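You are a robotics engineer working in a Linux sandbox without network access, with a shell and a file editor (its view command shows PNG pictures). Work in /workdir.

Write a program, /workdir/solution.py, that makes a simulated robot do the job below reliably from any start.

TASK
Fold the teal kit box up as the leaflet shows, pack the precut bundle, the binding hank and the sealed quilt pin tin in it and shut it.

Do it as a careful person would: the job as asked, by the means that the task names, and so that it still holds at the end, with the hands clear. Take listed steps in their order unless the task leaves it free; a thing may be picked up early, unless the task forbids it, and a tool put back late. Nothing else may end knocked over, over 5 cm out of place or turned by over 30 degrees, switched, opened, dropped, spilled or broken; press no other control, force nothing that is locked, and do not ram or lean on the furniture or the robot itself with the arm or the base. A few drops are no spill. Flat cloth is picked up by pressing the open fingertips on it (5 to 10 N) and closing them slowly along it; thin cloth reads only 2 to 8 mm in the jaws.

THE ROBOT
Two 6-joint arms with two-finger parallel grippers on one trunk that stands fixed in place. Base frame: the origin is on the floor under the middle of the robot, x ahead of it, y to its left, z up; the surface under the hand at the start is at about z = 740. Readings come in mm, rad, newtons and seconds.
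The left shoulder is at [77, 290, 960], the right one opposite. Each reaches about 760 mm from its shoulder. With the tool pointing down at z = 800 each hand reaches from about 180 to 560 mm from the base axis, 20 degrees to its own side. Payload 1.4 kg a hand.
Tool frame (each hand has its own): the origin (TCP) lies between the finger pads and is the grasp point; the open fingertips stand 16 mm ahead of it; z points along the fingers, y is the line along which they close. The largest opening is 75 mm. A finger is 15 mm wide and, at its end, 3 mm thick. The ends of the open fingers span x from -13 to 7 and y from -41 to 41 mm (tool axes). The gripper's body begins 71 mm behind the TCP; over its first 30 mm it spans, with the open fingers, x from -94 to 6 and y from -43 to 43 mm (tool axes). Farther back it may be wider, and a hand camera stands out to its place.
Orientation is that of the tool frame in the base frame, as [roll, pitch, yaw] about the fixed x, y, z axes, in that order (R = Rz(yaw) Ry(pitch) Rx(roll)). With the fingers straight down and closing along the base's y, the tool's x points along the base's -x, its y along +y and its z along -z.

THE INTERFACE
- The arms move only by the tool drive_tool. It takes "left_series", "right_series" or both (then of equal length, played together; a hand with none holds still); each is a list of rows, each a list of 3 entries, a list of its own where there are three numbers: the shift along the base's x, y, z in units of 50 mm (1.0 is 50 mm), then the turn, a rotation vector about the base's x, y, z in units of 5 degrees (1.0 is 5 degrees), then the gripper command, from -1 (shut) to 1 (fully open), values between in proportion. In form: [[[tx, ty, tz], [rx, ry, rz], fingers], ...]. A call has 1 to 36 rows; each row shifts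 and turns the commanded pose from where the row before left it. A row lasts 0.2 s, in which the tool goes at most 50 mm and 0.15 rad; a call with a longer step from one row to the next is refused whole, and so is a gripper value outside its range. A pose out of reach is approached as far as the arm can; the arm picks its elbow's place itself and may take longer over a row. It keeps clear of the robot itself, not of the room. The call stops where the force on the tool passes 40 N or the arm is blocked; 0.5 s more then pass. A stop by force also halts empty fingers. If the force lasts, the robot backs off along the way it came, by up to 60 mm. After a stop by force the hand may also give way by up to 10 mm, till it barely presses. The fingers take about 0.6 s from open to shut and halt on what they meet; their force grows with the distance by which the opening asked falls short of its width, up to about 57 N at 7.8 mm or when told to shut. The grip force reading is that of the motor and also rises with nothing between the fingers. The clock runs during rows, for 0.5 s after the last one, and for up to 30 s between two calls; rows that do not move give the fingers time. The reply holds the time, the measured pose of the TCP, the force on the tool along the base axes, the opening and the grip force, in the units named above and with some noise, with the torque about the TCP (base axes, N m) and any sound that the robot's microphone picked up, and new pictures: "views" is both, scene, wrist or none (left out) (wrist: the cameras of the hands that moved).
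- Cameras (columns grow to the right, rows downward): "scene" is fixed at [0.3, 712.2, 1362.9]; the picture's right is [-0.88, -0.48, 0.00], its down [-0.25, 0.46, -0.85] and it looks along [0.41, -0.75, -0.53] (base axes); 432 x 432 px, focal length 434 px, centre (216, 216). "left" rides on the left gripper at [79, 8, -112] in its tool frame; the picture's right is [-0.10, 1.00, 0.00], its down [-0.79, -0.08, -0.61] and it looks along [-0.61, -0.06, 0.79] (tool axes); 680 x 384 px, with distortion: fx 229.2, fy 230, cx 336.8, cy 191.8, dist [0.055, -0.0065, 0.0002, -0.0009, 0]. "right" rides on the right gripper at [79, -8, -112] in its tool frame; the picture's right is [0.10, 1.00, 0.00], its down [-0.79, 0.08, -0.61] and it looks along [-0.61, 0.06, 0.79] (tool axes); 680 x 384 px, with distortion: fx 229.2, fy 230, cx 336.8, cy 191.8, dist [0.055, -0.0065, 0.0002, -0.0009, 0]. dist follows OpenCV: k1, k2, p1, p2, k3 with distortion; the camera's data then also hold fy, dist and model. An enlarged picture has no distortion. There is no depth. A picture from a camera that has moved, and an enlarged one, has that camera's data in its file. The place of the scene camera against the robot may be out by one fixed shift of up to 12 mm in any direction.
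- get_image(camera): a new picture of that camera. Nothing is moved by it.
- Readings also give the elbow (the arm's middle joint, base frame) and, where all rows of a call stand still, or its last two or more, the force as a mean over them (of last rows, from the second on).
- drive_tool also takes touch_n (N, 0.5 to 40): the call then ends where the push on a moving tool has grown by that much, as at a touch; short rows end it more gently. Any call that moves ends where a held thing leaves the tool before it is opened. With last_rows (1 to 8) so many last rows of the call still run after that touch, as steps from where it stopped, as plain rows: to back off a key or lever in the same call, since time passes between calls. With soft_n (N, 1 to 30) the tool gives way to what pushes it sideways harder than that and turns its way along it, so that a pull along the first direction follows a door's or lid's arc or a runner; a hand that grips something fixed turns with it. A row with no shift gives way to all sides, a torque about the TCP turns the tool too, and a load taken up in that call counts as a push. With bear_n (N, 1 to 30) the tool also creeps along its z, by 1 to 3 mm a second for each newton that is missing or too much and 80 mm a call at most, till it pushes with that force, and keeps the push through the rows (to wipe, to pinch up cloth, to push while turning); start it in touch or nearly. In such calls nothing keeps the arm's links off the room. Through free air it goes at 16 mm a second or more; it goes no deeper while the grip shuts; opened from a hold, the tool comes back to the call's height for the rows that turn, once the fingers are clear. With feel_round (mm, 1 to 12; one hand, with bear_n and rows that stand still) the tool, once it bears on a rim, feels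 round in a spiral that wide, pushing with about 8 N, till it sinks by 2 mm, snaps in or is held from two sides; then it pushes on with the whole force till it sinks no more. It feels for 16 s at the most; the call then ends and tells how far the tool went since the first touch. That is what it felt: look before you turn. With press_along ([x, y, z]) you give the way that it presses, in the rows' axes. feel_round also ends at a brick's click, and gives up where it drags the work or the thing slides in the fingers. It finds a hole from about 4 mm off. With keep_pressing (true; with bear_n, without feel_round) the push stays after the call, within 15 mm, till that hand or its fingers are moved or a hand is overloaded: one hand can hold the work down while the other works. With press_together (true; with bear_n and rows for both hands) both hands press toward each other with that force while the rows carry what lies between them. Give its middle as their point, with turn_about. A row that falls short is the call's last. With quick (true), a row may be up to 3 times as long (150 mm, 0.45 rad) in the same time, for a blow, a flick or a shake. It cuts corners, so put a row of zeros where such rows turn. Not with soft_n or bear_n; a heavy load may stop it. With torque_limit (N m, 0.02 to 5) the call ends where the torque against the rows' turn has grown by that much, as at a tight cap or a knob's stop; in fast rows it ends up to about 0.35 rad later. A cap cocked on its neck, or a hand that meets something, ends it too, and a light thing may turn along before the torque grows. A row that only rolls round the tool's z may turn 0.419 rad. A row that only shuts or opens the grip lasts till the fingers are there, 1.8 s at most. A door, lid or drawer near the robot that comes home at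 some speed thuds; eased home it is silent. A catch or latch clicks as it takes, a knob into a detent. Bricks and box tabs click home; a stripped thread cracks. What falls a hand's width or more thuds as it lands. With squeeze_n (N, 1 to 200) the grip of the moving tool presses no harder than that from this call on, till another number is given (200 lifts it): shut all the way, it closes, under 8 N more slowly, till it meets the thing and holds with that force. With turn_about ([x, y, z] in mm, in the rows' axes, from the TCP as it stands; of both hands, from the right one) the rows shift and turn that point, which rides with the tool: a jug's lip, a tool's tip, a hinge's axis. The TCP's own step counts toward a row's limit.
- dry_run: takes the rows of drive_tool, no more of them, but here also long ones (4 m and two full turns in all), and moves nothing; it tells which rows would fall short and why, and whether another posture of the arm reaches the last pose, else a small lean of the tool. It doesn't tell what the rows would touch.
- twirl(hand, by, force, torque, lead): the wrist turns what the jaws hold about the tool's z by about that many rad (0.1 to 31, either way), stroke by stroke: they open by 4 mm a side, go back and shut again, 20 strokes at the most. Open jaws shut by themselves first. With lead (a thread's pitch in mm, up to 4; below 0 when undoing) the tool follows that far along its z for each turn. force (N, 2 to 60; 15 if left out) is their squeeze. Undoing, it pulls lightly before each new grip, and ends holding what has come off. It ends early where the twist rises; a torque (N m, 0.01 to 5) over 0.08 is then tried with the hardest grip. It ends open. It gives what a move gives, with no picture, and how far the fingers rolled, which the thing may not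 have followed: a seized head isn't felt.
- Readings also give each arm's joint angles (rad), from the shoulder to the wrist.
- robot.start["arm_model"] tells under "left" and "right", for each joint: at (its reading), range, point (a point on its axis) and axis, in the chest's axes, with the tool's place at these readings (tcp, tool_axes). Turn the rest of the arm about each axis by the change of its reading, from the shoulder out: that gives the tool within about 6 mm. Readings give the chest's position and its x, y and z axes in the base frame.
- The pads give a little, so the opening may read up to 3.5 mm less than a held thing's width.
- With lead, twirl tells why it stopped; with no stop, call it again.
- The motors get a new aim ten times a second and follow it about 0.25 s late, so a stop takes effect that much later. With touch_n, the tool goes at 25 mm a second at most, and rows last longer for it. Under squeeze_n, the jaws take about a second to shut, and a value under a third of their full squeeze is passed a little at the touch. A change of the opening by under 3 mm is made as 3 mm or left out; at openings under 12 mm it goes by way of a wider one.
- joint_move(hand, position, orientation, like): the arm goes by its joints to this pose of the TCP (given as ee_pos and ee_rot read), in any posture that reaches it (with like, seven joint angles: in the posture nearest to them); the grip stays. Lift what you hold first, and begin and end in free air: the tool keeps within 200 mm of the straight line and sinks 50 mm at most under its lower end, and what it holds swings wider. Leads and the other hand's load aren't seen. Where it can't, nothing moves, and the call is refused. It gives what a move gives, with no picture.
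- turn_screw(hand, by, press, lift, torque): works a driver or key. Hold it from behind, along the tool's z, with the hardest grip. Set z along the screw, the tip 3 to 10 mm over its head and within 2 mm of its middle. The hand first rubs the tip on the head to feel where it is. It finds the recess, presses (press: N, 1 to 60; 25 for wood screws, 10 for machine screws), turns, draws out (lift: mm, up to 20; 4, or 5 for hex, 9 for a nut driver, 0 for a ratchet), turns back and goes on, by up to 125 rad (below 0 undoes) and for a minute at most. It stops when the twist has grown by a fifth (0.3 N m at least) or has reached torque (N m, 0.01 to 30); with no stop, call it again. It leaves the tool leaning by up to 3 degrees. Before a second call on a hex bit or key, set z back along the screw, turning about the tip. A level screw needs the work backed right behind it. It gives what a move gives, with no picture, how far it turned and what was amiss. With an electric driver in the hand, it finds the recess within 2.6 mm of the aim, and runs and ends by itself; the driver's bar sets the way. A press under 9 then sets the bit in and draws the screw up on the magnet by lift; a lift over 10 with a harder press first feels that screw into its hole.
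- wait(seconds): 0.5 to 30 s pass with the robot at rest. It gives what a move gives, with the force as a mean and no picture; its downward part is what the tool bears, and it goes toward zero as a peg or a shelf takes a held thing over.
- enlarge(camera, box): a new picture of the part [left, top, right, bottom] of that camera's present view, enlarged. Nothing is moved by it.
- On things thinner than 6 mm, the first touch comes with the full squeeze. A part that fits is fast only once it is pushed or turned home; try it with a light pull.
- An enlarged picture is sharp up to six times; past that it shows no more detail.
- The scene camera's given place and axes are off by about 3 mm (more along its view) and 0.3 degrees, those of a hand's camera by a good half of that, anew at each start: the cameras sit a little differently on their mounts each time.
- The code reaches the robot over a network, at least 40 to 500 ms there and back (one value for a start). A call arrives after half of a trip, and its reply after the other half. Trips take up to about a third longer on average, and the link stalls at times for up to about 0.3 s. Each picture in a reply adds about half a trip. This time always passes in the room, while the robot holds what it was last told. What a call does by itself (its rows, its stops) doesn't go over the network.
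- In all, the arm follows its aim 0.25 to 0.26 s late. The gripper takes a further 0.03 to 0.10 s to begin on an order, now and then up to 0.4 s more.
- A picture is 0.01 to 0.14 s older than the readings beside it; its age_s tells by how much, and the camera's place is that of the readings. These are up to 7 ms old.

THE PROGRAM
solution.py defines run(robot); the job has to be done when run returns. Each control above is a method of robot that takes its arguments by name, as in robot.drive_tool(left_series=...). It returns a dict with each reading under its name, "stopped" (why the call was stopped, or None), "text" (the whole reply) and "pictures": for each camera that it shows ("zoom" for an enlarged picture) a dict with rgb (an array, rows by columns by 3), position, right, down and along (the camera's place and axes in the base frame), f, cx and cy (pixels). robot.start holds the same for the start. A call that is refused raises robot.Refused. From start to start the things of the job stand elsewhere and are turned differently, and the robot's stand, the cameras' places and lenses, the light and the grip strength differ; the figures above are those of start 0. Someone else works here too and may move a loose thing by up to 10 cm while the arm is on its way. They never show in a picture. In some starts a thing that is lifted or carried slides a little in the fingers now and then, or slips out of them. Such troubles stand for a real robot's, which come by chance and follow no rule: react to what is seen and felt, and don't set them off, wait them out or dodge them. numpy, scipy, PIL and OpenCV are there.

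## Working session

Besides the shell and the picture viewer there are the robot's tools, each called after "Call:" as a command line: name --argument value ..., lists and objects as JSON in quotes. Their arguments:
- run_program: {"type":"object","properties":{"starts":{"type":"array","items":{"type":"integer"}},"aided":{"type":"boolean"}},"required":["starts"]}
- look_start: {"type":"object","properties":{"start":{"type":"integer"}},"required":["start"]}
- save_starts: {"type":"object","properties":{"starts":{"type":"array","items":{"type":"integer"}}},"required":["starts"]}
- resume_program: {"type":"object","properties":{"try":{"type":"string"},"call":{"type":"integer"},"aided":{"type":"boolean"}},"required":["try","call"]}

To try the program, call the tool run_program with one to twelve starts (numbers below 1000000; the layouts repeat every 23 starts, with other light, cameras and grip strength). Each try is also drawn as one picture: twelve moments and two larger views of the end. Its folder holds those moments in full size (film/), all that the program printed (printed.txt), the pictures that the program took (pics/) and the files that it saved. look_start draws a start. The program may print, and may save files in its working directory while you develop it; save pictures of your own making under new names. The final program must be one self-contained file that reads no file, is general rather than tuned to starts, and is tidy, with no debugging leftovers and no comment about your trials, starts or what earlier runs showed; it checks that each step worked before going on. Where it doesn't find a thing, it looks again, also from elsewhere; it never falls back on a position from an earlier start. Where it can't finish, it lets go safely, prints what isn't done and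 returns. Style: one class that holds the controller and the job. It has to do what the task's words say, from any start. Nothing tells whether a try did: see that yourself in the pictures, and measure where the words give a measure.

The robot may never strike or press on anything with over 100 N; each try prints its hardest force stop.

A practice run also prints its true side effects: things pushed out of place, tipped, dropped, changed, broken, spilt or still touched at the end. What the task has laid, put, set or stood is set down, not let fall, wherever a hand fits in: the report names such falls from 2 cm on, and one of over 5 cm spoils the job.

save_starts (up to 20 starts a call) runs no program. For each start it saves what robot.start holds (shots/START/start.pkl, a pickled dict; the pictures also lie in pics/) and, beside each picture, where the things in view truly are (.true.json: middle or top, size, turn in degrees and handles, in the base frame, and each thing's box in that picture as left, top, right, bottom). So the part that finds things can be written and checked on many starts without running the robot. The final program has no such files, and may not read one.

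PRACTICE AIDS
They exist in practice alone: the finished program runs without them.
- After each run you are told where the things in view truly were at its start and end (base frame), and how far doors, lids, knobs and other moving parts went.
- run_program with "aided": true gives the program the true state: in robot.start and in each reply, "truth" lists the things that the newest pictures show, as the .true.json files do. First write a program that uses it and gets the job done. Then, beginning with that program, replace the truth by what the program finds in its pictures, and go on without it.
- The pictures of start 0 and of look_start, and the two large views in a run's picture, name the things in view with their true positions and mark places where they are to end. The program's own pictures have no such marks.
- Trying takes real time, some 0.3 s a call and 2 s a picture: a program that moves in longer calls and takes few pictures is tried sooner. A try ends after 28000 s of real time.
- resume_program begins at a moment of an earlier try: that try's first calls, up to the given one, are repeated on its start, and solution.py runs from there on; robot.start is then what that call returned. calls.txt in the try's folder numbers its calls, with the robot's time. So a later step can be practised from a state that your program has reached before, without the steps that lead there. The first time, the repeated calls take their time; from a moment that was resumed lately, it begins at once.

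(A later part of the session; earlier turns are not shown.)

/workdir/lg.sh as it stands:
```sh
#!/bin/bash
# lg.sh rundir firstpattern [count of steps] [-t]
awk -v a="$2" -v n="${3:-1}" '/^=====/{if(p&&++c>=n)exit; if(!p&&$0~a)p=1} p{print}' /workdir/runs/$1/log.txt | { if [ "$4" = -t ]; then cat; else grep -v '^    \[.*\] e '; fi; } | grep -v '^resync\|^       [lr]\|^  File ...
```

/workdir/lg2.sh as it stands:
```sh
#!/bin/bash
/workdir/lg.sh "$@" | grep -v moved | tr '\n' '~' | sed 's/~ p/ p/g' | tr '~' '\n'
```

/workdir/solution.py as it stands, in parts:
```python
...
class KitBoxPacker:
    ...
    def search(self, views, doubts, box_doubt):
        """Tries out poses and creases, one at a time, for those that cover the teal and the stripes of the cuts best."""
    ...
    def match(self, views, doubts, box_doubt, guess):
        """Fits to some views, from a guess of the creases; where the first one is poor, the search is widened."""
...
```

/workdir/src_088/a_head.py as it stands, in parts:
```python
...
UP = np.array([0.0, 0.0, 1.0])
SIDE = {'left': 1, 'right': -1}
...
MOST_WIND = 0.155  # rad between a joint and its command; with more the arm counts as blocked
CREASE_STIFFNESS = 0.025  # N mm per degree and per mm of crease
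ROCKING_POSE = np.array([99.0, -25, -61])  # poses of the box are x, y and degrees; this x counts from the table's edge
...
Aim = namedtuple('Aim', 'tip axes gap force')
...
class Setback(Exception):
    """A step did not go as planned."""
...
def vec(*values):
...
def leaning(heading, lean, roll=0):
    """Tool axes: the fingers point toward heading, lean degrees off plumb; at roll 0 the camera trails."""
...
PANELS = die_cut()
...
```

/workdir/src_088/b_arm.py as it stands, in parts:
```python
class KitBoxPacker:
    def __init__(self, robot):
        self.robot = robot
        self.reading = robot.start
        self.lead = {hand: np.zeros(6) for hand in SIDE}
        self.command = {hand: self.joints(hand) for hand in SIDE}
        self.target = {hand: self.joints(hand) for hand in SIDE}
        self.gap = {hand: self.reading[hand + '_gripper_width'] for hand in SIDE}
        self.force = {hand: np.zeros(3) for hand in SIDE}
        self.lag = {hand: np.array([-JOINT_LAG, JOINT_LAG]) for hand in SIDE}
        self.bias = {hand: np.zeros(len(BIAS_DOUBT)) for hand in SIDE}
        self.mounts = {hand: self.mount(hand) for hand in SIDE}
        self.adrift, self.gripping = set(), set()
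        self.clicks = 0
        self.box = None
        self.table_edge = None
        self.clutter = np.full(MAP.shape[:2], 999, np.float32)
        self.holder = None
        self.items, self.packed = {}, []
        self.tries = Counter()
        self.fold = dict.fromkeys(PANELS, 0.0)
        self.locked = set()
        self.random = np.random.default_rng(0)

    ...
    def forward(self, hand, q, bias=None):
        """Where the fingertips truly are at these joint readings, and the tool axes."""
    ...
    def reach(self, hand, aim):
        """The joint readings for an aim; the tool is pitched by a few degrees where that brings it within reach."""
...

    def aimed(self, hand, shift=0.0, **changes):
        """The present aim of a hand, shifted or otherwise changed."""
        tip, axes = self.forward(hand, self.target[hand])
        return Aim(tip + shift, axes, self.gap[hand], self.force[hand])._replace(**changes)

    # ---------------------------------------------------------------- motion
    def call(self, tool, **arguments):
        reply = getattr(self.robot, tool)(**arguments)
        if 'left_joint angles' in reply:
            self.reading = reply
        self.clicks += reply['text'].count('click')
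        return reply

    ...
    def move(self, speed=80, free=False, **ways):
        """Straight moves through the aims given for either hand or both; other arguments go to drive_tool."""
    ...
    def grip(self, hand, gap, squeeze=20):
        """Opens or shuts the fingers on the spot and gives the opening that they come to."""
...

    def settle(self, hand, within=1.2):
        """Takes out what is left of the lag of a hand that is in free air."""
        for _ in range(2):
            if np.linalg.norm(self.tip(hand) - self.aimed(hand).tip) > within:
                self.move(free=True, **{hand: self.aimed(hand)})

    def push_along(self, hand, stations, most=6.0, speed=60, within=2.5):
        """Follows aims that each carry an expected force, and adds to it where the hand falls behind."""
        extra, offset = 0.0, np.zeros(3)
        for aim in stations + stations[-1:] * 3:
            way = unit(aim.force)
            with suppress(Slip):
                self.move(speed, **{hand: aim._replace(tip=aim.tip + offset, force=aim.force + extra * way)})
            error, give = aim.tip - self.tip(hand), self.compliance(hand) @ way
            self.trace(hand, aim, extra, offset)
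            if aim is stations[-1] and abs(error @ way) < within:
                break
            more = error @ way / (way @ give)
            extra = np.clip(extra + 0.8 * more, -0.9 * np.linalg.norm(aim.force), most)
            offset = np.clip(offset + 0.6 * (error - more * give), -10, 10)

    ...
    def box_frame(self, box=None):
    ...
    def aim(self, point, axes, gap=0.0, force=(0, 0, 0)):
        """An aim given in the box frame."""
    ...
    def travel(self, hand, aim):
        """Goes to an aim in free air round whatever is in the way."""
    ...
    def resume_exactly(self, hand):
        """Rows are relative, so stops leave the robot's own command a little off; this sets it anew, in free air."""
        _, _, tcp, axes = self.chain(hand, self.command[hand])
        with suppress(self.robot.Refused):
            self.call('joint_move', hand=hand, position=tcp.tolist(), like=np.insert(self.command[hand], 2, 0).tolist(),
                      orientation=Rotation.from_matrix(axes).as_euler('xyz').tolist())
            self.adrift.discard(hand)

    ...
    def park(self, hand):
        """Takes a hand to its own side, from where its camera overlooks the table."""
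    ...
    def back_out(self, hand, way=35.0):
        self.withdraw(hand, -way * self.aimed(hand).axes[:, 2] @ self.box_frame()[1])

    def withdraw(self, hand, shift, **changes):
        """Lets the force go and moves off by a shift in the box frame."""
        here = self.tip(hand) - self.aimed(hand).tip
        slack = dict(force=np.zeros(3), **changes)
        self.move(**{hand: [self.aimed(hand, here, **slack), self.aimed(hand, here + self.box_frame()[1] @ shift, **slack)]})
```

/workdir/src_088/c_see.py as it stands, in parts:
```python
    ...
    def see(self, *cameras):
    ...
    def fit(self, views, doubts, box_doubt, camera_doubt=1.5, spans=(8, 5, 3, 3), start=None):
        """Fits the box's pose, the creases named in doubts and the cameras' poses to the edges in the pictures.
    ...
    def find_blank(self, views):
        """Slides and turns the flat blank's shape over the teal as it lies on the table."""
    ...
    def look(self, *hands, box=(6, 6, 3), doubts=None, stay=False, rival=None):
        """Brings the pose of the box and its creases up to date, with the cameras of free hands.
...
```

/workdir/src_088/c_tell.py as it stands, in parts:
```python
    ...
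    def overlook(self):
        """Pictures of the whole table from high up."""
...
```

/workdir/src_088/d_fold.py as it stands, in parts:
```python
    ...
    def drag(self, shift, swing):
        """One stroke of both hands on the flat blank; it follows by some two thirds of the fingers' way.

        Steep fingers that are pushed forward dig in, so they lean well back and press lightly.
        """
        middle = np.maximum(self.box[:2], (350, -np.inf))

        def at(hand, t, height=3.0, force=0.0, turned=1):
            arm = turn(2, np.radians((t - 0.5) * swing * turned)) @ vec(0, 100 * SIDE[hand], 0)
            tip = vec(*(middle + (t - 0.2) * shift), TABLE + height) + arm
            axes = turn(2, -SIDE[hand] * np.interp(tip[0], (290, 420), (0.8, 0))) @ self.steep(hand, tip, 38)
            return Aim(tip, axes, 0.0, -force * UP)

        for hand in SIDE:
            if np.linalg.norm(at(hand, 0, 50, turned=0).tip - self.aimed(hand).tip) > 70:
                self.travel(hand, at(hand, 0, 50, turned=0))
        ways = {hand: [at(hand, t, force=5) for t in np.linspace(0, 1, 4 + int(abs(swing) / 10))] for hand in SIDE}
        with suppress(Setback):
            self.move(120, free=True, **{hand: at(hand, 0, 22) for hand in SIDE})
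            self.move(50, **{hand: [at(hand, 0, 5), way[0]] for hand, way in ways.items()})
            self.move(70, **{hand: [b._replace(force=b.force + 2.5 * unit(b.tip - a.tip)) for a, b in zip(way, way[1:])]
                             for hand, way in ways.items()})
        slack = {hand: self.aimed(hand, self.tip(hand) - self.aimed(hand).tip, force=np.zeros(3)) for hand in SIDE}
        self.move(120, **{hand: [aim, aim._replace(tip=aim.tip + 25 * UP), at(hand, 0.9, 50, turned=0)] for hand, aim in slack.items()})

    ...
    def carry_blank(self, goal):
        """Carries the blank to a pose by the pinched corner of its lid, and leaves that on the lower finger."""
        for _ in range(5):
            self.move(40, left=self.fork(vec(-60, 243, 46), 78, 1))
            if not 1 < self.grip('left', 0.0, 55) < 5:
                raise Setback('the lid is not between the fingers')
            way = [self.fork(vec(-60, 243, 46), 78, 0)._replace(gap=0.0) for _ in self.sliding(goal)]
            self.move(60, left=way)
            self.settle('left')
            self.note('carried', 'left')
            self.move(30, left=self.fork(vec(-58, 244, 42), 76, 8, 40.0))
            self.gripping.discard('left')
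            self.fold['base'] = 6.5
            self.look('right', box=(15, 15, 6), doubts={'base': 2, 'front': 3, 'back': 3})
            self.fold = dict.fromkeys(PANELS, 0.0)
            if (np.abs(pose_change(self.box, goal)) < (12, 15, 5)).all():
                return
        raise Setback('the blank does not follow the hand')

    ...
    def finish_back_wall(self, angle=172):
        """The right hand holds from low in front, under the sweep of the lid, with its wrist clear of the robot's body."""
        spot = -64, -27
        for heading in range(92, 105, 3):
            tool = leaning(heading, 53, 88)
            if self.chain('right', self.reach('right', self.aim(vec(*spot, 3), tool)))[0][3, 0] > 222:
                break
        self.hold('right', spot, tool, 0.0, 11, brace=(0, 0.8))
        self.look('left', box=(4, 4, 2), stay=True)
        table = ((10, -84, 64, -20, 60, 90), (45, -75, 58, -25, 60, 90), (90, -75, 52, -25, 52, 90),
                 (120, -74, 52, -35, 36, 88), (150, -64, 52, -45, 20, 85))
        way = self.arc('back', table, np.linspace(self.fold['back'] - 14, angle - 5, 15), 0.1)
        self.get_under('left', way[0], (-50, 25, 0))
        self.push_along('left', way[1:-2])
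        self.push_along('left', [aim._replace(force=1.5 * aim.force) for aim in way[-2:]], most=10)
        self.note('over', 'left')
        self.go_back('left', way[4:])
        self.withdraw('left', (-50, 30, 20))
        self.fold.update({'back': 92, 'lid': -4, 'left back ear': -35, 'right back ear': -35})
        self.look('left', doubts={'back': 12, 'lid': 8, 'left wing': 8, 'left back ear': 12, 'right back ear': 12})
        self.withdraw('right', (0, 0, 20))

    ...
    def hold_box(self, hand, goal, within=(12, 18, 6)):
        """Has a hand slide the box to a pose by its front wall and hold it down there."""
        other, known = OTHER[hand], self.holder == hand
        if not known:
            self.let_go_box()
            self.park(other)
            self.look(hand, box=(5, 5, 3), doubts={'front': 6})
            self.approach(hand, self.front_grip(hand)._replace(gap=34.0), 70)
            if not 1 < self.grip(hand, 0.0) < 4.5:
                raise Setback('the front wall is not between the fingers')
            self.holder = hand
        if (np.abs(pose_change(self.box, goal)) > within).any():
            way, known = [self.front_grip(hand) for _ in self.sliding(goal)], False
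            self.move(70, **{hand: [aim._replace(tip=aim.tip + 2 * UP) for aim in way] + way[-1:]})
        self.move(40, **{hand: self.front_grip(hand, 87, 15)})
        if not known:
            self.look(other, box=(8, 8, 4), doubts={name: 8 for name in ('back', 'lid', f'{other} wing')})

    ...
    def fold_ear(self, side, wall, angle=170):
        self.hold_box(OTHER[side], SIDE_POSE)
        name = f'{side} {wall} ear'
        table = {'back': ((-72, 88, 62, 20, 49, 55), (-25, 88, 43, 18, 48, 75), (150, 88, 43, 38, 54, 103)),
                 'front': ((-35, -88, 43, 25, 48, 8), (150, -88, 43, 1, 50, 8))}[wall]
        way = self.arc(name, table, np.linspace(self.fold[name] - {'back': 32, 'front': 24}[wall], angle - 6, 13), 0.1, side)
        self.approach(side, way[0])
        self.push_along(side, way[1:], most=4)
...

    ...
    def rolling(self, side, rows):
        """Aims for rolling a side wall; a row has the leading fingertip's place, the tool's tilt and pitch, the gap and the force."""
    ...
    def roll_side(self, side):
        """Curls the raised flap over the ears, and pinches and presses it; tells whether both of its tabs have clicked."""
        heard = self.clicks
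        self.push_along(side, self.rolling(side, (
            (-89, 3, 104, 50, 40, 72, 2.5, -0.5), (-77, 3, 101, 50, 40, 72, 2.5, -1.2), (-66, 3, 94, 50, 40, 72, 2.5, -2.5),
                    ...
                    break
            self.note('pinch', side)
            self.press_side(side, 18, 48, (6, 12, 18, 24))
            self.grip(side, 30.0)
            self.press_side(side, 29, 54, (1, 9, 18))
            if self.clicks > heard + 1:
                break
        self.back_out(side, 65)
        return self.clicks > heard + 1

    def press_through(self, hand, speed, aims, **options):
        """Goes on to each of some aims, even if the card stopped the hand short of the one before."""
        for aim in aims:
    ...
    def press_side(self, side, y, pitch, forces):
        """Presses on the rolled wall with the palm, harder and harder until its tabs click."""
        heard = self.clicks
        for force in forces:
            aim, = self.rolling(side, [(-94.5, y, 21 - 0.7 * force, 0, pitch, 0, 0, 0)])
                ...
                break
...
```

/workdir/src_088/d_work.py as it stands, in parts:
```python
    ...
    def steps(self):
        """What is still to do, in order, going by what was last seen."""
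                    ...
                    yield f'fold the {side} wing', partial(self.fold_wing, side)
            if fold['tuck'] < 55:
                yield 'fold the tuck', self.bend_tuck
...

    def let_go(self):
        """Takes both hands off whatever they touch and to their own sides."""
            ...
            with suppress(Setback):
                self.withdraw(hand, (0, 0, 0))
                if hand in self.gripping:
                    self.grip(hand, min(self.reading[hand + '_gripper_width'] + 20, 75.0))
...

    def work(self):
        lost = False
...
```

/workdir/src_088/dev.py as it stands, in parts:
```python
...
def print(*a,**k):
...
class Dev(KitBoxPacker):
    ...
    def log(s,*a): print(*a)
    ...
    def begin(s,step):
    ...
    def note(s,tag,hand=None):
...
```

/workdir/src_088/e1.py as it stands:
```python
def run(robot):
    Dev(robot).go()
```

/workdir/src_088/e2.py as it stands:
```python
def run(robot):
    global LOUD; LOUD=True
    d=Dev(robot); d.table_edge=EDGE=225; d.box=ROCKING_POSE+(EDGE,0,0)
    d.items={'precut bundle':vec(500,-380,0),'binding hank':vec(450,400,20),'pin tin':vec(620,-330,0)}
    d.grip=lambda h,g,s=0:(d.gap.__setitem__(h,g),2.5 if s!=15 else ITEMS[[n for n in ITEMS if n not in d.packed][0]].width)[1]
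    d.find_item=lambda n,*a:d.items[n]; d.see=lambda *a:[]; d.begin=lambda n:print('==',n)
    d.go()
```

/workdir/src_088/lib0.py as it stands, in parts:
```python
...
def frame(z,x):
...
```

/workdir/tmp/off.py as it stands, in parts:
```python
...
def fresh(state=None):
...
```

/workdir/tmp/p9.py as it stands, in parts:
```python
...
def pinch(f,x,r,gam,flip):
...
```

```bash
cd /workdir; grep -h '^While' runs/088_start*/log.txt | cut -c1-150; grep -h 'miss' runs/088_start*/log.txt | tr -s ' ' | tr '\n' ';' | cut -c1-1100; echo; cat src/c_tell.py
```

```text
While trying to put the binding hank aside: the binding hank is no longer where it was.
While trying to fold the front wall up: a move was cut short (stopped in row 1 (left hand): the force on the tool passed its limit at 40 N (the readin
While trying to pack the precut bundle: the precut bundle is no longer where it was.
While trying to pack the pin tin: a move was cut short (stopped in row 6 (right hand): the held thing left the tool; the commanded pose is now the mea
While trying to pack the binding hank: the binding hank is no longer where it was.
While trying to pack the pin tin: a move was cut short (stopped in row 4 (right hand): the held thing left the tool; the commanded pose is now the mea
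miss [2.6 0.7] -1.1895362539663807;miss [-1.3 -0.7] 2.477166303364143;miss [ 0.4 -3.5] -0.5803127288529026;miss [ 1.1 -6.9] -1.989510531643873;miss [1.3 3.8] -1.1805998245561682;miss [-0.9 2.1] 2.0983510430169616;miss [-0.2 -1.6] -1.5417688576627029;miss [0.7 1.5] -0.9791848758686683;miss [1.4 1.2] 5.331544895733927;miss [ 5.2 -6.3] -3.775245340910601;miss [-1.8 -4.2] -1.8411631892024616;miss [ 2.5 -1.6] 1.5541075920238399;miss [2.3 0.5] -2.8158825139951205;miss [-2. 3.8] -2.3969887548141173;miss [ 1. -3.6] 0.8520588384510432;miss [ 2.1 -6. ] -1.0644692467794812;miss [-0.7 -0.6] -0.850753021401033;miss [0.9 0.1] 2.198600182231729;miss [-0.2 -0.9] 0.08359068019426275;miss [1.3 0.3] 1.041186314166623;miss [-1.5 -0.8] 0.6069327360077352;miss [ 4. -3.6] -2.614800108728616;miss [-2.5 -4.5] -1.8194527664961697;miss [ 2.7 -0.3] 1.2409604600887718;miss [ 1.4 -3.5] -0.883176736386929;miss [0.6 0.7] 0.7479400174476041;miss [0.9 4.2] 5.6834009404892925;miss [ 2.7 -3.8] -4.193836461935064;miss [-1.7 -2.4] -3.240596558453376;miss [-0.4 -0.9] 0.06501278162940594;miss [ 2.6 -5.8] -3.025749470695928


    # ---------------------------------------------------------------- seeing the loose things

    def from_above(self, views, grid, paint):
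        """For each view what paint makes of its colours at the points of a grid; NaN where it does not show them.

        The colours are first balanced so that the table is grey.
        """
        layers = []
        for view in views:
            pixel, depth = project(view, grid)
            shown = (sample(view.hidden, pixel, 1) == 0) & (depth > 30)
            rgb, on_table = sample(view.rgb, pixel).astype(np.float32), grid[..., 0] > self.table_edge
            plain = rgb[shown & on_table & (np.ptp(rgb, axis=-1) < 0.3 * rgb.max(-1)) & (rgb.min(-1) > 50)]
            if len(plain) > 500:
                rgb /= np.median(plain / plain.mean(1, keepdims=True), axis=0)
            layers.append(np.where(shown, paint(*np.moveaxis(rgb, -1, 0)) * on_table, np.nan))
        return np.array(layers)

    def overlook(self):
        """Pictures of the whole table from high up."""
        views = []
        for hand, s in SIDE.items():
            for x, y, z, heading, lean in ((360, 300, 990, 0, 16), (330, 380, 950, 10, 0)):
                self.travel(hand, Aim(vec(x, s * y, z), leaning(s * heading, lean), 0.0, np.zeros(3)))
                views += self.see(hand)
        return views

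    def map_clutter(self, views):
        """Maps what is neither table nor card and too large for an item."""
        layers = self.from_above(views, MAP, lambda *rgb: (vividness(*rgb) > 0.25) | (np.max(rgb, 0) < 30))
        marked = ((layers == 1).any(0) & ~(layers == 0).any(0) & (MAP[..., 0] < self.table_edge + 465)).astype(np.uint8)
        cores = cv2.GaussianBlur(marked.astype(np.float32), (0, 0), 8) > 0.55
        pieces = cv2.connectedComponents(cv2.morphologyEx(marked, cv2.MORPH_OPEN, np.ones((3, 3))))[1]
        clutter = np.zeros_like(marked)
        for piece in set(pieces[cores]) - {0}:
            cv2.fillConvexPoly(clutter, cv2.convexHull(cv2.findNonZero((pieces == piece).astype(np.uint8))), 1)
        self.clutter = 5 * cv2.distanceTransform(1 - clutter, cv2.DIST_L2, 5).clip(0, 200) - 5

    def find_item(self, name, views, middle, span, floor=TABLE):
        """Where, within span of a point, an item's shape covers its colour best: x, y and its heading, or None."""
        item, cell = ITEMS[name], 2 if span < 250 else 4
        steps, near = np.arange(-span - 70, span + 71, cell), np.arange(-72, 73, cell)
        grid = np.stack(np.meshgrid(middle[0] + steps, middle[1] + steps, floor + item.level), -1)[:, :, 0]
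        layers = self.from_above(views, grid, lambda *rgb: np.clip(item.colour(*rgb), 0, 1) - 0.25)
        colour = (np.nansum(layers, 0) / np.maximum(np.isfinite(layers).sum(0), 1) + 0.25).astype(np.float32)
        allowed = (np.abs(grid[..., :2] - middle[:2]).max(-1) <= span) & (self.room_at(grid) > 0)
        found = []
        for heading in range(0, 180, 3) if item.length > item.width else [0]:
            along, across = np.abs(np.tensordot(turn(2, np.radians(-heading))[:2, :2], np.meshgrid(near, near), 1))
            beyond = np.maximum(along - item.length / 2, across - item.width / 2)
            if item.length == item.width:
                beyond = np.hypot(along, across) - item.width / 2
            shape = np.clip(0.5 - beyond / cell, 0, 1) * np.where(along < item.band / 2, -0.5, 1)
            ring = (beyond > 3) & (beyond < 22)
            score = cv2.filter2D(colour, -1, shape / shape.clip(0).sum() - 1.6 * ring / ring.sum())
            best = np.unravel_index(np.argmax(np.where(allowed, score, -9)), score.shape)
            found.append((score[best], *grid[best][:2], heading))
        self.log('  item', name, np.round(max(found), 2).tolist())
        return np.array(max(found)[1:]) if max(found)[0] > 0.3 else None
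```

```bash
cd /workdir; for s in 11 18 20; do echo "## $s"; W=120 ./lg2.sh 088_start$s 'fold the right back ear' 2 | grep -v seen | head -9; done; echo; W=120 ./lg2.sh 088_start21 'fold the front wall' 2 | grep -v seen | head -12
```

```text
## 11
===== fold the right back ear in @238 t=503 p62
look p63 [458.7 -40.1 -41.7] [2.7 -2.1 0.3] front=84/83
look p64 [460.4 4.5 -89.2] [4.4 -1.5 -0.2] back=91/92 lid=-9/-10 rw=0/0
over r p=[83 70 34] err=[39.1 33.3 -6.5] F=[-0 0.2 0 ] w=0.0 p65 [460 17 -84] 2 front=89 lfe=-14 rfe=-14 rbe=57
look p68 [461.3 12.8 -86.5] [4.3 -2.2 -0.5] back=87/87 rbe=23/23
===== fold the right back ear in @277 t=588 p68
over r p=[53 51 35] err=[-0.3 0.9 2.2] F=[-0.1 0.7 -0 ] w=0.0 p69 [456 15 -86] front=87 back=79 rbe=172
look p70 [461.4 11.1 -87 ] [5.4 -3.9 -1 ] back=80/79 rbe=94/92
## 18
===== fold the right back ear in @323 t=576 p73
look p74 [465.7 -51 -43.5] [6.7 -3 0.5] front=81/81
look p75 [457.4 6 -89.7] [7.4 2 -0.7] back=92/93 lid=-9/-10 rw=2/0
 >> ['the left forearm leant on something, up to 4 N']
 >> ['the left forearm leant on something, up to 10 N']
 >> ['the left forearm leant on something, up to 9 N']
over r p=[79 79 46] err=[35.5 43.4 9.8] F=[-0 0.2 0 ] w=0.0 p76 [457 18 -85] front=87 back=102 lfe=-12 rfe=-12? rbe=17 rw=-7 ro=-2
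look p78 [452.7 7.8 -91.5] [6.7 0.8 -0.5] back=95/96 lbe=-33/-39 rbe=8/5
===== fold the right back ear in @361 t=641 p78
## 20
===== fold the right back ear in @293 t=533 p68
look p69 [462.5 -40.9 -41.2] [3.5 -4.9 -0.2] front=79/79 rfe=-2/-8
look p70 [455 3.6 -90.4] [3 -4.4 -1.4] back=92/93 lid=-9/-10 rw=1/0
over r p=[67 58 36] err=[23.1 21.8 -1.2] F=[-0 0.2 0 ] w=0.0 p71 [453 12 -88] 3 front=90 back=125 lid=-13 lfe=-8 rfe=-8 rbe=1 rw=24
look p72 [452 4.2 -91.3] [4 -4.8 -1.3] back=94/95 tuck=10/0 rbe=3/-0 rw=22/10
===== fold the right back ear in @330 t=597 p72
over r p=[54 48 32] err=[-1.2 -2.6 -1.3] F=[-0 0.2 0 ] w=0.0 p73 [447 8 -91] 1 front=88 back=78 lid=-10 rbe=172 rw=10
look p74 [449 3.1 -92 ] [2 -4.9 -1 ] back=80/81 tuck=8/0 rbe=100/97 rw=20/10

===== fold the front wall up @212 t=436 p60
look p61 [459 -41.8 -42.6] [-1 -1.8 -0.6] front=14/15
under r p=[30 -107 3] err=[1.7 -0.3 -0.5] F=[0.1 1 0 ] w=0.0 p62 [460 -40 -42] front=18 back=92 lid=-9 lbe=-31 rbe=-40?
over r p=[28 -17 24] err=[1.5 -2.1 -4.3] F=[-0 0.3 -0.6] w=0.0 p63 [460 -40 -42] front=42
look p64 [459.6 -42.1 -42.9] [-0.4 -2.1 -0.9] front=38/38 lfe=-9/0
===== fold the front wall up @243 t=495 p64
look p65 [458.2 -41 -42.6] [-1.8 -1 -0.6] front=37/38
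under r p=[30 -102 9] err=[2 4.5 5 ] F=[0.1 1 0 ] w=0.0 p66 [460 -40 -42] front=38
over r p=[29 -18 27] err=[4.4 -11.6 -5.7] F=[0 3.5 -7.8] w=0.0 p67 [461 -40 -42] front=151 lfe=-43 rfe=-43
look p68 [458.2 -43.3 -42.7] [-2.8 -3.3 -0.7] front=84/84 lfe=-9/-21 rfe=-9/-20
```

```bash
cd /workdir; grep -H 'leant\|  >> ' runs/08[68]_start*/log.txt | grep -v 'click\|left the tool\|out of reach\|passed its limit' | cut -c6-150 | sort | uniq -c | head -20; for s in 18 20 19; do echo "## $s"; W=120 ./lg2.sh 088_start$s 'fold the right back ear' 1 -t | grep -v seen | sed -n '3,13p'; done
```

```text
      1 086_start5/log.txt:  >> ['stopped in row 15 (left hand): the arm was blocked; the commanded pose is now the measured one']
      2 086_start5/log.txt:  >> ['stopped in row 16 (left hand): the arm was blocked; the commanded pose is now the measured one']
      1 086_start5/log.txt:  >> ['stopped in row 4 (left hand): the arm was blocked; the commanded pose is now the measured one']
      1 086_start5/log.txt:  >> ['stopped in row 5 (right hand): the arm was blocked; the commanded pose is now the measured one']
      1 088_start18/log.txt:  >> ['the left forearm leant on something, up to 10 N']
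      1 088_start18/log.txt:  >> ['the left forearm leant on something, up to 4 N']
      1 088_start18/log.txt:  >> ['the left forearm leant on something, up to 9 N']
## 18
look p75 [457.4 6 -89.7] [7.4 2 -0.7] back=92/93 lid=-9/-10 rw=2/0
 [125 106 32] e [3.6 -3.5 -7.9] F0.3+0.0 [0 0 0] [-41 -68 27]
 [133 88 32] e [2.5 -2.2 -5.4] F0.3+-0.3 [0 -0 3] [-41 -68 27]
 [136 71 31] e [2.4 -2.2 -1.4] F0.3+-0.3 [-1 -1 5] [-41 -68 27]
 [138 56 30] e [-0.5 -4.7 -0.3] F0.3+-0.3 [-2 -1 5] [-41 -68 27]
 [135 41 30] e [2.6 7.6 2.8] F0.5+-0.3 [-3 -1 4] [-41 -68 27]
 [127 29 29] e [9.6 15.6 4 ] F0.7+0.6 [-3 -1 3] [-41 -67 28]
 [115 20 29] e [15.1 20.9 6.7] F1.0+2.9 [-2 -1 2] [-41 -68 28]
 [100 15 29] e [13.8 29.4 10.1] F1.2+4.0 [-1 -4 -4] [-42 -68 28]
 >> ['the left forearm leant on something, up to 4 N']
 [85 16 29] e [14.6 33.4 16.3] F1.5+4.0 [-1 -10 -10] [-42 -68 28]
## 20
look p70 [455 3.6 -90.4] [3 -4.4 -1.4] back=92/93 lid=-9/-10 rw=1/0
 [127 103 32] e [3.1 -3.1 -8.3] F0.3+0.0 [0 0 0] [-43 -66 29]
 [134 85 31] e [3.7 -0.4 -5.8] F0.3+-0.3 [-0 -0 3] [-43 -66 29]
 [137 69 31] e [0.4 -0.4 -0.5] F0.3+-0.3 [-2 -1 6] [-43 -66 29]
 [138 55 30] e [-1.8 -3.2 0.9] F0.3+-0.3 [-2 -1 6] [-43 -66 29]
 [134 40 30] e [1.6 9 5.9] F0.5+-0.3 [-2 -2 5] [-44 -65 29]
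 [126 28 30] e [9.6 15.1 5.4] F0.8+0.7 [-1 -2 2] [-43 -66 29]
 [114 19 29] e [9.4 18.4 4.3] F1.0+3.0 [-1 -2 -1] [-44 -66 29]
 [99 15 29] e [-1.6 13.8 10.8] F1.2+4.0 [1 -6 -5] [-43 -66 29]
 [84 17 29] e [3.7 15.9 9.9] F1.5+3.6 [1 -10 -10] [-43 -66 29]
 [71 23 30] e [8.9 21.6 5.3] F1.7+3.0 [-3 -10 -10] [-44 -66 28]
## 19
look p59 [455.3 -0 -89.4] [6.3 -1 -0.4] back=89/91 lid=-8/-10 rw=1/0
 [127 104 30] e [2.8 -3.5 -11.4] F0.3+0.0 [0 0 0] [-48 -63 30]
 [134 86 30] e [2.5 1.9 -3.3] F0.3+-0.3 [0 0 5] [-48 -63 30]
 [137 70 30] e [2 -1.8 -0.3] F0.3+-0.2 [-2 -1 7] [-48 -63 30]
 [138 55 31] e [-0.6 -2.9 0.1] F0.3+-0.3 [-3 -1 7] [-48 -63 30]
 [134 41 31] e [1.1 -2.2 0.4] F0.5+-0.3 [-3 -1 6] [-48 -64 30]
 [125 29 31] e [1.8 1.5 2.4] F0.8+-0.4 [-4 -0 6] [-48 -64 30]
 [113 21 31] e [-4.3 -9.5 -3.6] F1.0+-0.1 [-4 -0 5] [-48 -64 30]
 [99 17 31] e [-3.2 -3.9 -0.1] F1.3+-0.9 [-5 3 7] [-48 -64 29]
 [84 18 31] e [-4.5 -2 2.6] F1.5+-1.1 [-5 4 8] [-48 -64 29]
 [71 24 31] e [-4.1 3 4.3] F1.7+-1.3 [-5 6 9] [-48 -64 30]
```

```bash
cd /workdir; W=120 ./lg2.sh 088_start21 'fold the front wall' 1 -t | grep ' e ' | head -8; cat > tmp/x4.py <<'E'
import re,glob,sys,collections,numpy as np
M=collections.defaultdict(list)
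for f in sorted(sum([glob.glob(f'runs/{r}_start*/log.txt') for r in sys.argv[1:]],[])):
    for blk in re.split(r'===== ',open(f).read())[1:]:
        e=[np.linalg.norm([float(x) for x in m.split()]) for m in re.findall(r'\] e \[(.*?)\]',blk)]
        if e: M[blk.split(' @')[0]].append(round(max(e)))
for k,v in M.items(): print(k,sorted(v))
E
python3 tmp/x4.py 088
```

```text
 [28 -106 14] e [2.2 -0.1 -1.2] F0.3+0.0 [0 0 0] [-35 11 -0]
 [28 -102 24] e [1.4 -0.5 -2.3] F1.3+0.1 [-1 -0 0] [-35 11 -0]
 [28 -96 33] e [1.6 -1.1 -3.6] F2.2+0.4 [-3 -1 0] [-35 11 -0]
 [28 -89 40] e [0.8 -4.6 -5.8] F2.7+0.8 [-4 -1 1] [-35 11 -0]
 [28 -80 46] e [0.3 -3.1 -4.4] F3.2+1.7 [-6 -1 1] [-35 10 -0]
 [28 -70 49] e [-0.8 -2.3 -3.1] F3.6+2.3 [-7 -1 1] [-35 10 -0]
 [28 -60 51] e [2 12.9 14.9] F4.1+2.9 [-7 -1 1] [-35 10 -0]
 [28 -50 50] e [1.1 5.8 5.8] F4.6+-0.9 [-4 -2 0] [-35 10 -0]
start the front and the back wall [4, 4, 4, 4, 4, 5, 5, 6, 6, 7, 8, 8]
fold the back wall up [10, 11, 11, 15, 15, 15, 16, 16, 16, 17, 18, 18, 19, 21, 23]
fold the front wall up [7, 7, 7, 7, 7, 7, 7, 7, 8, 8, 8, 8, 20]
fold the right back ear in [7, 7, 9, 11, 12, 12, 12, 13, 13, 15, 19, 21, 26, 26, 43, 52]
fold the right front ear in [4, 5, 5, 5, 5, 6, 6, 6, 6, 7, 8, 9]
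roll the right wall [8, 9, 9, 9, 9, 9, 10, 11, 11, 12, 12, 13]
fold the left back ear in [6, 6, 7, 7, 8, 9, 9, 9, 9, 10, 12, 12]
fold the left front ear in [5, 5, 5, 5, 6, 6, 6, 6, 6, 7, 7, 7]
roll the left wall [8, 8, 8, 9, 9, 9, 9, 9, 9, 10, 10, 10]
fold the left wing [5, 7, 7, 8, 8, 8, 8, 9, 9, 9, 9, 11]
fold the right wing [7, 7, 7, 7, 7, 8, 8, 8, 8, 8, 10, 10]
```

```bash
cd /workdir; python3 - <<'E'
def edit(p,*pairs):
    s=open(p).read()
    for a,b in pairs:
        assert s.count(a)==1,a
        s=s.replace(a,b)
    open(p,'w').write(s)
edit('src/d_fold.py',
("((-72, 88, 62, 20, 49, 55), (-25, 88, 43, 18, 48, 75), (150, 88, 43, 38, 54, 103))","((-72, 88, 62, 20, 49, 55), (-25, 80, 43, 18, 48, 75), (60, 78, 43, 28, 51, 89), (150, 82, 43, 38, 54, 103))"),
("""{'back': 92, 'lid': -4, 'left back ear': -35, 'right back ear': -35})
        self.look('left', doubts={'back': 12, 'lid': 8,""","""{'back': 92, 'lid': -9, 'left back ear': -30, 'right back ear': -35})
        self.look('left', doubts={'back': 12, 'lid': 3,"""),
("""            self.note('pinch', side)
            self.press_side(side, 18, 48, (6, 12, 18, 24))
            self.grip(side, 30.0)
            self.press_side(side, 29, 54, (1, 9, 18))
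            if self.clicks > heard + 1:
                break
        self.back_out(side, 65)
        return self.clicks > heard + 1
""","""            self.note('pinch', side)
            self.grip(side, 0.0, 5)
            self.press_side(side, 18, 48, (force for force in (6, 12, 18, 24) if self.clicks < both))
            self.grip(side, 30.0)
            home = self.clicks >= both
            self.press_side(side, 29, 54, (1, 9, 18))
            if home:
                break
        self.back_out(side, 65)
        return self.clicks >= both
"""),
("""        heard = self.clicks
        self.push_along(side, self.rolling(side, (""","""        both = self.clicks + 2
        self.push_along(side, self.rolling(side, ("""),
('''        """Presses on the rolled wall with the palm, harder and harder until its tabs click."""
        heard = self.clicks
''','''        """Presses on the rolled wall with the palm, harder and harder, and lets go again."""
'''),
("""            if self.clicks > heard + 1:
                break
        self.move(40, **{side: self.aimed(side, self.tip(side) - self.aimed(side).tip, force=np.zeros(3))})""","""        self.move(40, **{side: self.slack(side)})"""),
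("""        slack = {hand: self.aimed(hand, self.tip(hand) - self.aimed(hand).tip, force=np.zeros(3)) for hand in SIDE}
        self.move(120, **{hand: [aim, aim._replace(tip=aim.tip + 25 * UP), at(hand, 0.9, 50, turned=0)] for hand, aim in slack.items()})""",
"""        self.move(120, **{hand: [self.slack(hand), self.slack(hand, 25 * UP), at(hand, 0.9, 50, turned=0)] for hand in SIDE})"""),
)
edit('src/b_arm.py',
("""            more = error @ way / (way @ give)
""","""            if np.linalg.norm(error) > 30:
                raise Setback('the card does not give way')
            more = error @ way / (way @ give)
"""),
('''    def withdraw(self, hand, shift, **changes):
        """Lets the force go and moves off by a shift in the box frame."""
        here = self.tip(hand) - self.aimed(hand).tip
        slack = dict(force=np.zeros(3), **changes)
        self.move(**{hand: [self.aimed(hand, here, **slack), self.aimed(hand, here + self.box_frame()[1] @ shift, **slack)]})''',
'''    def withdraw(self, hand, shift):
        """Lets the force go and moves off by a shift in the box frame."""
        self.move(**{hand: [self.slack(hand), self.slack(hand, self.box_frame()[1] @ shift)]})'''),
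('''    def aimed(self, hand, shift=0.0, **changes):
        """The present aim of a hand, shifted or otherwise changed."""
        tip, axes = self.forward(hand, self.target[hand])
        return Aim(tip + shift, axes, self.gap[hand], self.force[hand])._replace(**changes)
''','''    def aimed(self, hand, **changes):
        """The present aim of a hand, with some changes."""
        return Aim(*self.forward(hand, self.target[hand]), self.gap[hand], self.force[hand])._replace(**changes)

    def slack(self, hand, shift=0.0):
        """An aim without force where a hand has got to, or so far from there."""
        return self.aimed(hand, tip=self.tip(hand) + shift, force=np.zeros(3))
'''))
E
grep -n 'aimed(' src/[a-d]_*.py | grep -v 'aimed(hand)\|aimed(side)' | cut -c1-150; ./mk.sh src/e2.py && python3 dry.py | grep -v '^==\|^width\|^miss' | cut -c1-120; ./mk.sh src/e1.py
```

```text
src/b_arm.py:99:    def aimed(self, hand, **changes):
src/b_arm.py:105:        return self.aimed(hand, tip=self.tip(hand) + shift, force=np.zeros(3))
src/d_fold.py:203:            self.move(40, **{hand: self.aimed(hand, force=np.zeros(3))})
src/d_shut.py:71:        self.move(left=self.aimed('left', force=self.force['left'] - 2.5 * self.box_frame()[1][:, 1]))
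The box is folded, packed and shut.

dry ok
```

```bash
cd /workdir; python3 - <<'E'
import re,glob,collections
W=collections.defaultdict(list)
for f in glob.glob('runs/08[68]_start*/log.txt'):
    for blk in re.split(r'===== ',open(f).read())[1:]:
        n=blk.split(' @')[0]
        if 'wing' in n or 'tuck' in n:
            for i,w in enumerate(re.findall(r'^width ([\d.]+)',blk,re.M)): W[n[-4:],i].append(float(w))
for k,v in W.items(): print(k,len(v),min(v),max(v))
E
grep -n 'self\.\(log\|trace\|begin\|show\)(' src/[a-d]_*.py | cut -c1-140
```

```text
('wing', 0) 36 1.9 2.2
('wing', 1) 36 5.5 6.5
('tuck', 0) 19 0.0 7.7
src/b_arm.py:218:            self.trace(hand, aim, extra, offset)
src/b_arm.py:359:            self.log('resync', hand, (self.command[hand] - self.joints(hand)) * 1000)
src/b_arm.py:361:            self.log('      ', hand, (self.command[hand] - self.joints(hand)) * 1000)
src/c_see.py:281:        self.log('calibrated', [len(s) for s in sightings.values()], np.sort(errors), self.box, self.bias)
src/c_see.py:353:            self.log('  seen', *(f'{it.found.sum()}/{it.expected.sum()}' for it in fits), fit.spread[:3 + len(doubts)], sel
src/c_tell.py:59:        self.log('  item', name, np.round(max(found), 2).tolist())
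src/d_shut.py:25:        self.log('width', self.grip(side, 0.0, 55))
src/d_shut.py:44:        self.log('width', self.grip(side, 0.0, 25))
src/d_shut.py:70:        self.log('width', self.grip('right', 0.0, 55))
src/d_work.py:169:        self.log('miss', miss, wrap(self.items[name][2] - self.box[2] - 90, 180))
src/d_work.py:249:                    self.begin(step)
```

```bash
cd /workdir; for f in runs/08[68]_start*; do W=110 ./lg2.sh $(basename $f) 'fold the tuck' 1 | grep '^width\|^look\|^over' | tail -3 | sed 's/over r p=.*w=/over w=/;s/look p[0-9]* \[[^]]*\]//' | tr '\n' ' ' | sed "s|^|$(basename $f) |" | cut -c1-190; echo; done | grep width
```

```text
086_start1 width 7.3 over w=95  [-0.6 -9 -0.7] lid=-6/-8 tuck=58/59 
086_start10 width 3.8 over w=94  [6.8 4.1 0.4] lid=-8/-10 tuck=60/60 
086_start12 width 2.2 over w=95  [-1.4 2.4 -0.2] lid=-3/-5 tuck=54/55 
086_start16 width 2.1 over w=92  [0.5 -6.4 0.1] lid=-6/-8 tuck=61/62 
086_start3 width 4.6 over w=96  [3.5 1.9 -0.4] lid=-6/-8 tuck=59/59 
086_start4 width 2.2 over w=96  [-1 -0.7 0.2] lid=-5/-6 tuck=60/61 
088_start11 width 7.7 over w=94  [7.2 -1.1 0 ] lid=-6/-9 tuck=62/63 
088_start15 width 4.0 over w=95  [-0.8 3.9 0.2] lid=-6/-9 tuck=61/63 
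088_start18 width 7.1 over w=94  [7.4 -0 0 ] lid=-9/-10 tuck=61/61 
088_start19 width 2.1 over w=96  [6.8 0.2 0.5] lid=-11/-12 tuck=63/62 
088_start2 width 2.2 over w=96  [2.5 -1.7 -0.7] lid=-8/-10 tuck=62/63 
088_start20 width 4.9 over w=95  [2.6 -3.6 -0.6] lid=-9/-11 tuck=60/62 
088_start21 width 4.1 over w=95  [-0.2 -0.1 -0.9] lid=-7/-9 tuck=61/62 
088_start22 width 2.7 over w=94  [6.9 -4.3 -0.5] lid=-7/-9 tuck=59/60 
088_start5 width 2.2 over w=93  [3.6 -0.7 -0.8] lid=-7/-9 tuck=61/62 
088_start6 width 7.3 over w=94  [-1.6 1.9 -0.7] lid=-9/-11 tuck=61/62 
088_start7 width 6.5 over w=94  [7.9 0.1 -0 ] lid=-7/-9 tuck=61/61 
088_start8 width 4.8 over w=94  [13.5 -8.6 0.1] lid=-11/-13 tuck=62/63 lt=85/80 li=94/100 
```

```bash
cd /workdir; cat > tmp/ed.py <<'E'
def edit(p,*pairs):
    s=open(p).read()
    for a,b in pairs:
        assert s.count(a)==1,a
        s=s.replace(a,b)
    open(p,'w').write(s)
E
python3 - <<'E'
exec(open('tmp/ed.py').read())
edit('src/b_arm.py',
("""        reply = getattr(self.robot, tool)(**arguments)
""","""        try:
            reply = getattr(self.robot, tool)(**arguments)
        except self.robot.Refused as refusal:
            raise Setback(f'the robot refused a call ({refusal})') from refusal
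"""),
("with suppress(self.robot.Refused):","with suppress(Setback):"),
('''    def settle(self, hand, within=1.2):''','''    def pinch(self, hand, what, squeeze, most=5.0):
        """Shuts the fingers on a single layer of card."""
        if not 1 < self.grip(hand, 0.0, squeeze) < most:
            raise Setback(f'the {what} is not between the fingers')

    def settle(self, hand, within=1.2):'''),
("""        self.withdraw(hand, -way * self.aimed(hand).axes[:, 2] @ self.box_frame()[1])
""",'''        """Lets the force go and draws back along the fingers."""
        self.move(**{hand: [self.slack(hand), self.slack(hand, -way * self.aimed(hand).axes[:, 2])]})
'''),
("        self.tries = Counter()\n","        self.attempt = 1\n"),
)
edit('src/d_fold.py',
("""            if not 1 < self.grip('left', 0.0, 55) < 5:
                raise Setback('the lid is not between the fingers')
""","""            self.pinch('left', 'lid', 55)
"""),
("""            if not 1 < self.grip(hand, 0.0) < 4.5:
                raise Setback('the front wall is not between the fingers')
""","""            self.pinch(hand, 'front wall', 20)
"""))
edit('src/d_shut.py',
("self.log('width', self.grip(side, 0.0, 55))","self.pinch(side, 'wing', 55)"),
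("self.log('width', self.grip(side, 0.0, 25))","self.grip(side, 0.0, 25)"),
("self.log('width', self.grip('right', 0.0, 55))","self.pinch('right', 'tuck', 55, 12)"))
edit('src/c_tell.py',
('''        """Pictures of the whole table from high up."""
        views = []
''','''        """Pictures of the whole table from high up; on further attempts they are taken from other places."""
        views = []
'''),
("""                self.travel(hand, Aim(vec(x, s * y, z), leaning(s * heading, lean), 0.0, np.zeros(3)))
""","""                dx, dy, swing = self.random.uniform((-40, -90, -25), (10, 60, 25)) if self.attempt > 1 else (0, 0, 0)
                self.travel(hand, Aim(vec(x + dx, s * (y + dy), z), leaning(s * (heading + swing), lean), 0.0, np.zeros(3)))
"""))
edit('src/d_work.py',
("""        self.box = None
        for hand in SIDE:
            self.park(hand)
        views = self.see('left', 'right', 'scene')
        self.find_blank(views)
        self.box = self.fit(views[2:], {}, (10, 10, 4), 0.1).box
""","""        self.box = None
        views = self.overlook() if self.attempt > 1 else []
        for hand in SIDE:
            self.park(hand)
        views += self.see('left', 'right', 'scene')
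        self.find_blank(views)
        self.box = self.fit(views[-1:], {}, (10, 10, 4), 0.1).box
"""),
("fold['tuck'] < 55","fold['tuck'] < 48"),
("                self.withdraw(hand, (0, 0, 0))\n","                self.move(**{hand: self.slack(hand)})\n"),
)
s=open('src/d_work.py').read()
print(s[s.index('    def work(self)'):])
E
grep -n 'tries' src/*.py | grep -v 'b_arm' | cut -c1-160
```

```text
    def work(self):
        lost = False
        for step, action in iter(lambda: next(self.steps(), None), None):
            self.tries[step] += 1
            if self.tries[step] > 6:
                break
            try:
                if lost and self.table_edge:
                    self.look('left', 'right', box=(15, 15, 8), doubts={name: 9 for name in PANELS if name != 'base'})
                    self.tries[step] -= 1
                    lost = False
                else:
                    self.begin(step)
                    action()
            except Setback as setback:
                print(f'While trying to {step}: {setback}.')
                self.let_go()
                lost = True
        self.let_go()
        left = [step for step, _ in self.steps()]
        print(f"Not done: {', '.join(left)}." if left else 'The box is folded, packed and shut.')

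src/d_work.py:200:                if self.gap_to(name, pose, self.card_room(True)) < 12 and self.tries[f'put the {name} aside'] < 4:
src/d_work.py:241:            self.tries[step] += 1
src/d_work.py:242:            if self.tries[step] > 6:
src/d_work.py:247:                    self.tries[step] -= 1
src/dev.py:17:        s.tries=Counter(); s.locked=set(); s.holder=None; s.items={}; s.packed=[]; s.clutter=np.full(MAP.shape[:2],999,np.float32)
src/lib1.py:114:    def servo(s,h,way,lim=10,gain=.8,v=40,tol=2.5,tries=2,tag=None,mask=None):
src/lib1.py:117:            for t in range(tries):
```

```bash
cd /workdir; python3 - <<'E'
exec(open('tmp/ed.py').read())
edit('src/b_arm.py',("        self.attempt = 1\n","        self.tries, self.attempt = Counter(), 1\n"))
s=open('src/d_work.py').read()
s=s[:s.index('    def work(self)')]+'''    def find_box(self):
        """Looks for the box anew, with every crease in doubt; tells whether it is made out."""
        self.fold['base'] = 0.0
        for widen in (1, 2, 3):
            with suppress(Setback):
                self.look('left', 'right', box=widen * vec(15, 15, 8), doubts={name: 9 for name in PANELS if name != 'base'})
                return True
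        return False

    def work(self):
        """Does the first step that is still open, again and again; after a setback it lets go and looks anew."""
        while (task := next(self.steps(), None)) and self.tries[task[0]] < MOST_TRIES:
            step, action = task
            self.tries[step] += 1
            self.attempt = self.tries[step]
            try:
                self.begin(step)
                action()
            except Setback as setback:
                print(f'While trying to {step}: {setback}.')
                self.let_go()
                if self.table_edge and not self.find_box():
                    break
        self.let_go()
        undone = [step for step, _ in self.steps()]
        print(f"Not done: {', '.join(undone)}." if undone else 'The box is folded, packed and shut.')
'''
open('src/d_work.py','w').write(s)
edit('src/a_head.py',("CREASE_STIFFNESS = 0.025","MOST_TRIES = 6  # for each step of the job\nCREASE_STIFFNESS = 0.025"))
edit('src/dev.py',("s.tries=Counter();","s.tries=Counter(); s.attempt=1;"))
E
cat > final.py <<'E'
# builds the clean solution.py from src (or the file named as argument)
import glob,re,sys
src=''.join(open(f).read() for f in sorted(glob.glob('/workdir/src/[a-d]_*.py')))
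out=[l for l in src.split('\n') if not re.match(r'\s*self\.(note|log|trace|begin)\(.*\)$',l)]
txt='\n'.join(out).rstrip('\n')+'\n\n\ndef run(robot):\n    KitBoxPacker(robot).work()\n'
assert not re.search(r'self\.(note|log|trace|begin|show|zoom)\b',txt)
compile(txt,'solution.py','exec'); open(sys.argv[1] if sys.argv[1:] else '/workdir/solution.py','w').write(txt)
print(len(out),'lines; longest',max(map(len,out)),'; over 130:',sum(len(l)>130 for l in out))
E
./mk.sh src/e2.py && python3 dry.py | grep -v '^==\|^width\|^miss' | cut -c1-120; python3 final.py tmp/clean.py; python3 -m pyflakes tmp/clean.py; python3 -m pycodestyle --max-line-length=140 tmp/clean.py | head; python3 - <<'E'
import ast,re
t=open('/workdir/tmp/clean.py').read(); T=ast.parse(t)
names=[n.name for n in ast.walk(T) if isinstance(n,(ast.FunctionDef,ast.ClassDef))]+[x.id for n in T.body if isinstance(n,ast.Assign) for x in ast.walk(n.targets[0]) if isinstance(x,ast.Name)]
print('unused',[n for n in names if len(re.findall(r'\b'+n+r'\b',t))<2])
for f in ast.walk(T):
    if isinstance(f,ast.FunctionDef):
        st={x.id for x in ast.walk(f) if isinstance(x,ast.Name) and isinstance(x.ctx,ast.Store)}|{a.arg for a in f.args.args}; ld={x.id for x in ast.walk(f) if isinstance(x,ast.Name) and isinstance(x.ctx,ast.Load)}
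        if st-ld-{'_','self'}: print(f.name,st-ld-{'_'})
print('no docstring:',[f.name for f in ast.walk(T) if isinstance(f,(ast.FunctionDef,ast.ClassDef)) and not ast.get_docstring(f) and f.end_lineno-f.lineno>5])
E
cat > tmp/x5.py <<'E'
import sys; sys.path.insert(0,'/workdir/tmp')
from off import *
d=fresh(); bad=0
for k in range(200):
  for hand,s in SIDE.items():
    for x, y, z, heading, lean in ((360, 300, 990, 0, 16), (330, 380, 950, 10, 0)):
        dx, dy, swing = d.random.uniform((-40, -90, -25), (10, 60, 25))
        try: d.reach(hand,Aim(vec(x + dx, s * (y + dy), z), leaning(s * (heading + swing), lean), 0.0, np.zeros(3)))
        except Setback: bad+=1; print(x,round(dx),round(dy),round(swing)) if bad<6 else 0
print('unreachable',bad,'of 800')
E
python3 tmp/x5.py
```

```text
The box is folded, packed and shut.

dry ok
1727 lines; longest 149 ; over 130: 18
unused ['__init__']
no docstring: ['KitBoxPacker', '__init__', 'call', 'see', 'arms_in', 'silhouette', 'slide_blank', 'fold_front_wall', 'fold_ear', 'right_back_wall', 'fold_side', 'fold_wing', 'shut_lid', 'find_items', 'pick', 'set_down', 'pack', 'survey', 'is_clear', 'cover', 'misfits']
unreachable 0 of 800
python3.13: No module named pyflakes
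python3.13: No module named pycodestyle
```

```bash
cd /workdir; awk 'length>130 && !/self\.(log|note)\(/{print FILENAME":"FNR": "$0}' src/[a-d]_*.py
```

```text
src/b_arm.py:193:                                     np.linalg.norm(b.force - a.force) / 4, abs(b.gap - a.gap) / 8) for a, b, swing in legs.values()))
src/b_arm.py:244:         swings = spin(np.radians([(panel.axis[0] * angles[name], panel.axis[1] * angles[name], 0) for name, panel in PANELS.items()]))
src/b_arm.py:343:             rows = np.cumsum(np.linalg.norm(np.diff(q, axis=0, prepend=[corners[0]]) * LEVER, axis=1) / np.clip(0.6 * room, 11, 42))
src/b_arm.py:350:         stops = [self.inverse(hand, place, self.natural(hand, place, *self.random.uniform((0, -90), (55, 90)))) for place in places]
src/c_see.py:35:             rgb, inside = (cv2.undistort(image, lens, np.array(picture['dist'], float), None, ideal) for image in (rgb, hidden + 9))
src/c_see.py:151:             matches = [edges if view.teal is None else self.match_edges(view, edges, span) for view, edges in zip(cameras, expected)]
src/c_see.py:161:         counts = (np.bincount(panels, minlength=len(PANELS)) for panels in (found, np.concatenate([edges.panel for edges in expected])))
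src/c_see.py:215:                 cv2.fillPoly(shape, [np.round(panel.outline @ turn(2, np.radians(yaw))[:2, :2].T / cell + half).astype(np.int32)], 1)
src/c_see.py:263:                     rows.append(np.hstack([origin + places @ frame.T - place + np.cross(swing, 150 * turned[..., 2]), 200 * swing]))
src/d_fold.py:232:         table = {'back': ((-72, 88, 62, 20, 49, 55), (-25, 80, 43, 18, 48, 75), (60, 78, 43, 28, 51, 89), (150, 82, 43, 38, 54, 103)),
src/d_fold.py:255:         """Aims for rolling a side wall; a row has the leading fingertip's place, the tool's tilt and pitch, the gap and the force."""
src/d_shut.py:64:             return self.straddle('right', 'tuck', folds, -20, 254, 30, gap)._replace(force=self.along_lid('right', (0, pull, -force), folds))
src/d_shut.py:73:             self.move(50, right=[at(*row) for row in ((25, 32, 2.5), (37, 42, 3.3), (48, 54, 4, 0.5), (57, 64, 4.6, 1.7), (59, 66, 4.7, 2.2))])
src/d_shut.py:75:         self.move(60, right=[at(*row) for row in ((55, 50, 2), (40, 42, 0), (18, 52, -1), (-2, 60, -2))], left=[self.front_grip('left', 88, 15)] * 4)
src/d_shut.py:95:         aim = self.aim((front + back) / 2 + pitched[:, 2] * (off + 6 * np.sin(np.radians(lean))), pitched @ leaning(180 - skew, lean))
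src/d_shut.py:104:             more, seat, press = (np.interp(opening, (36, 75, 90, 105), row) for row in ((5, 14, 16, 8), (1, 2.2, 2.5, 1), (1.3, 0.7, 0.4, 0)))
src/d_work.py:17:             return np.linalg.norm((self.camera_pose(hand, q)[0] - point) * (2, 2, 1)) + np.linalg.norm((q - self.target[hand]) * LEVER) / 8
src/d_work.py:145:         grasps = [grasp for lean in (40, 28, 15, 0, 46) if (grasp := self.grasp_for(hand, name, self.items[name], lean)) is not None]
```

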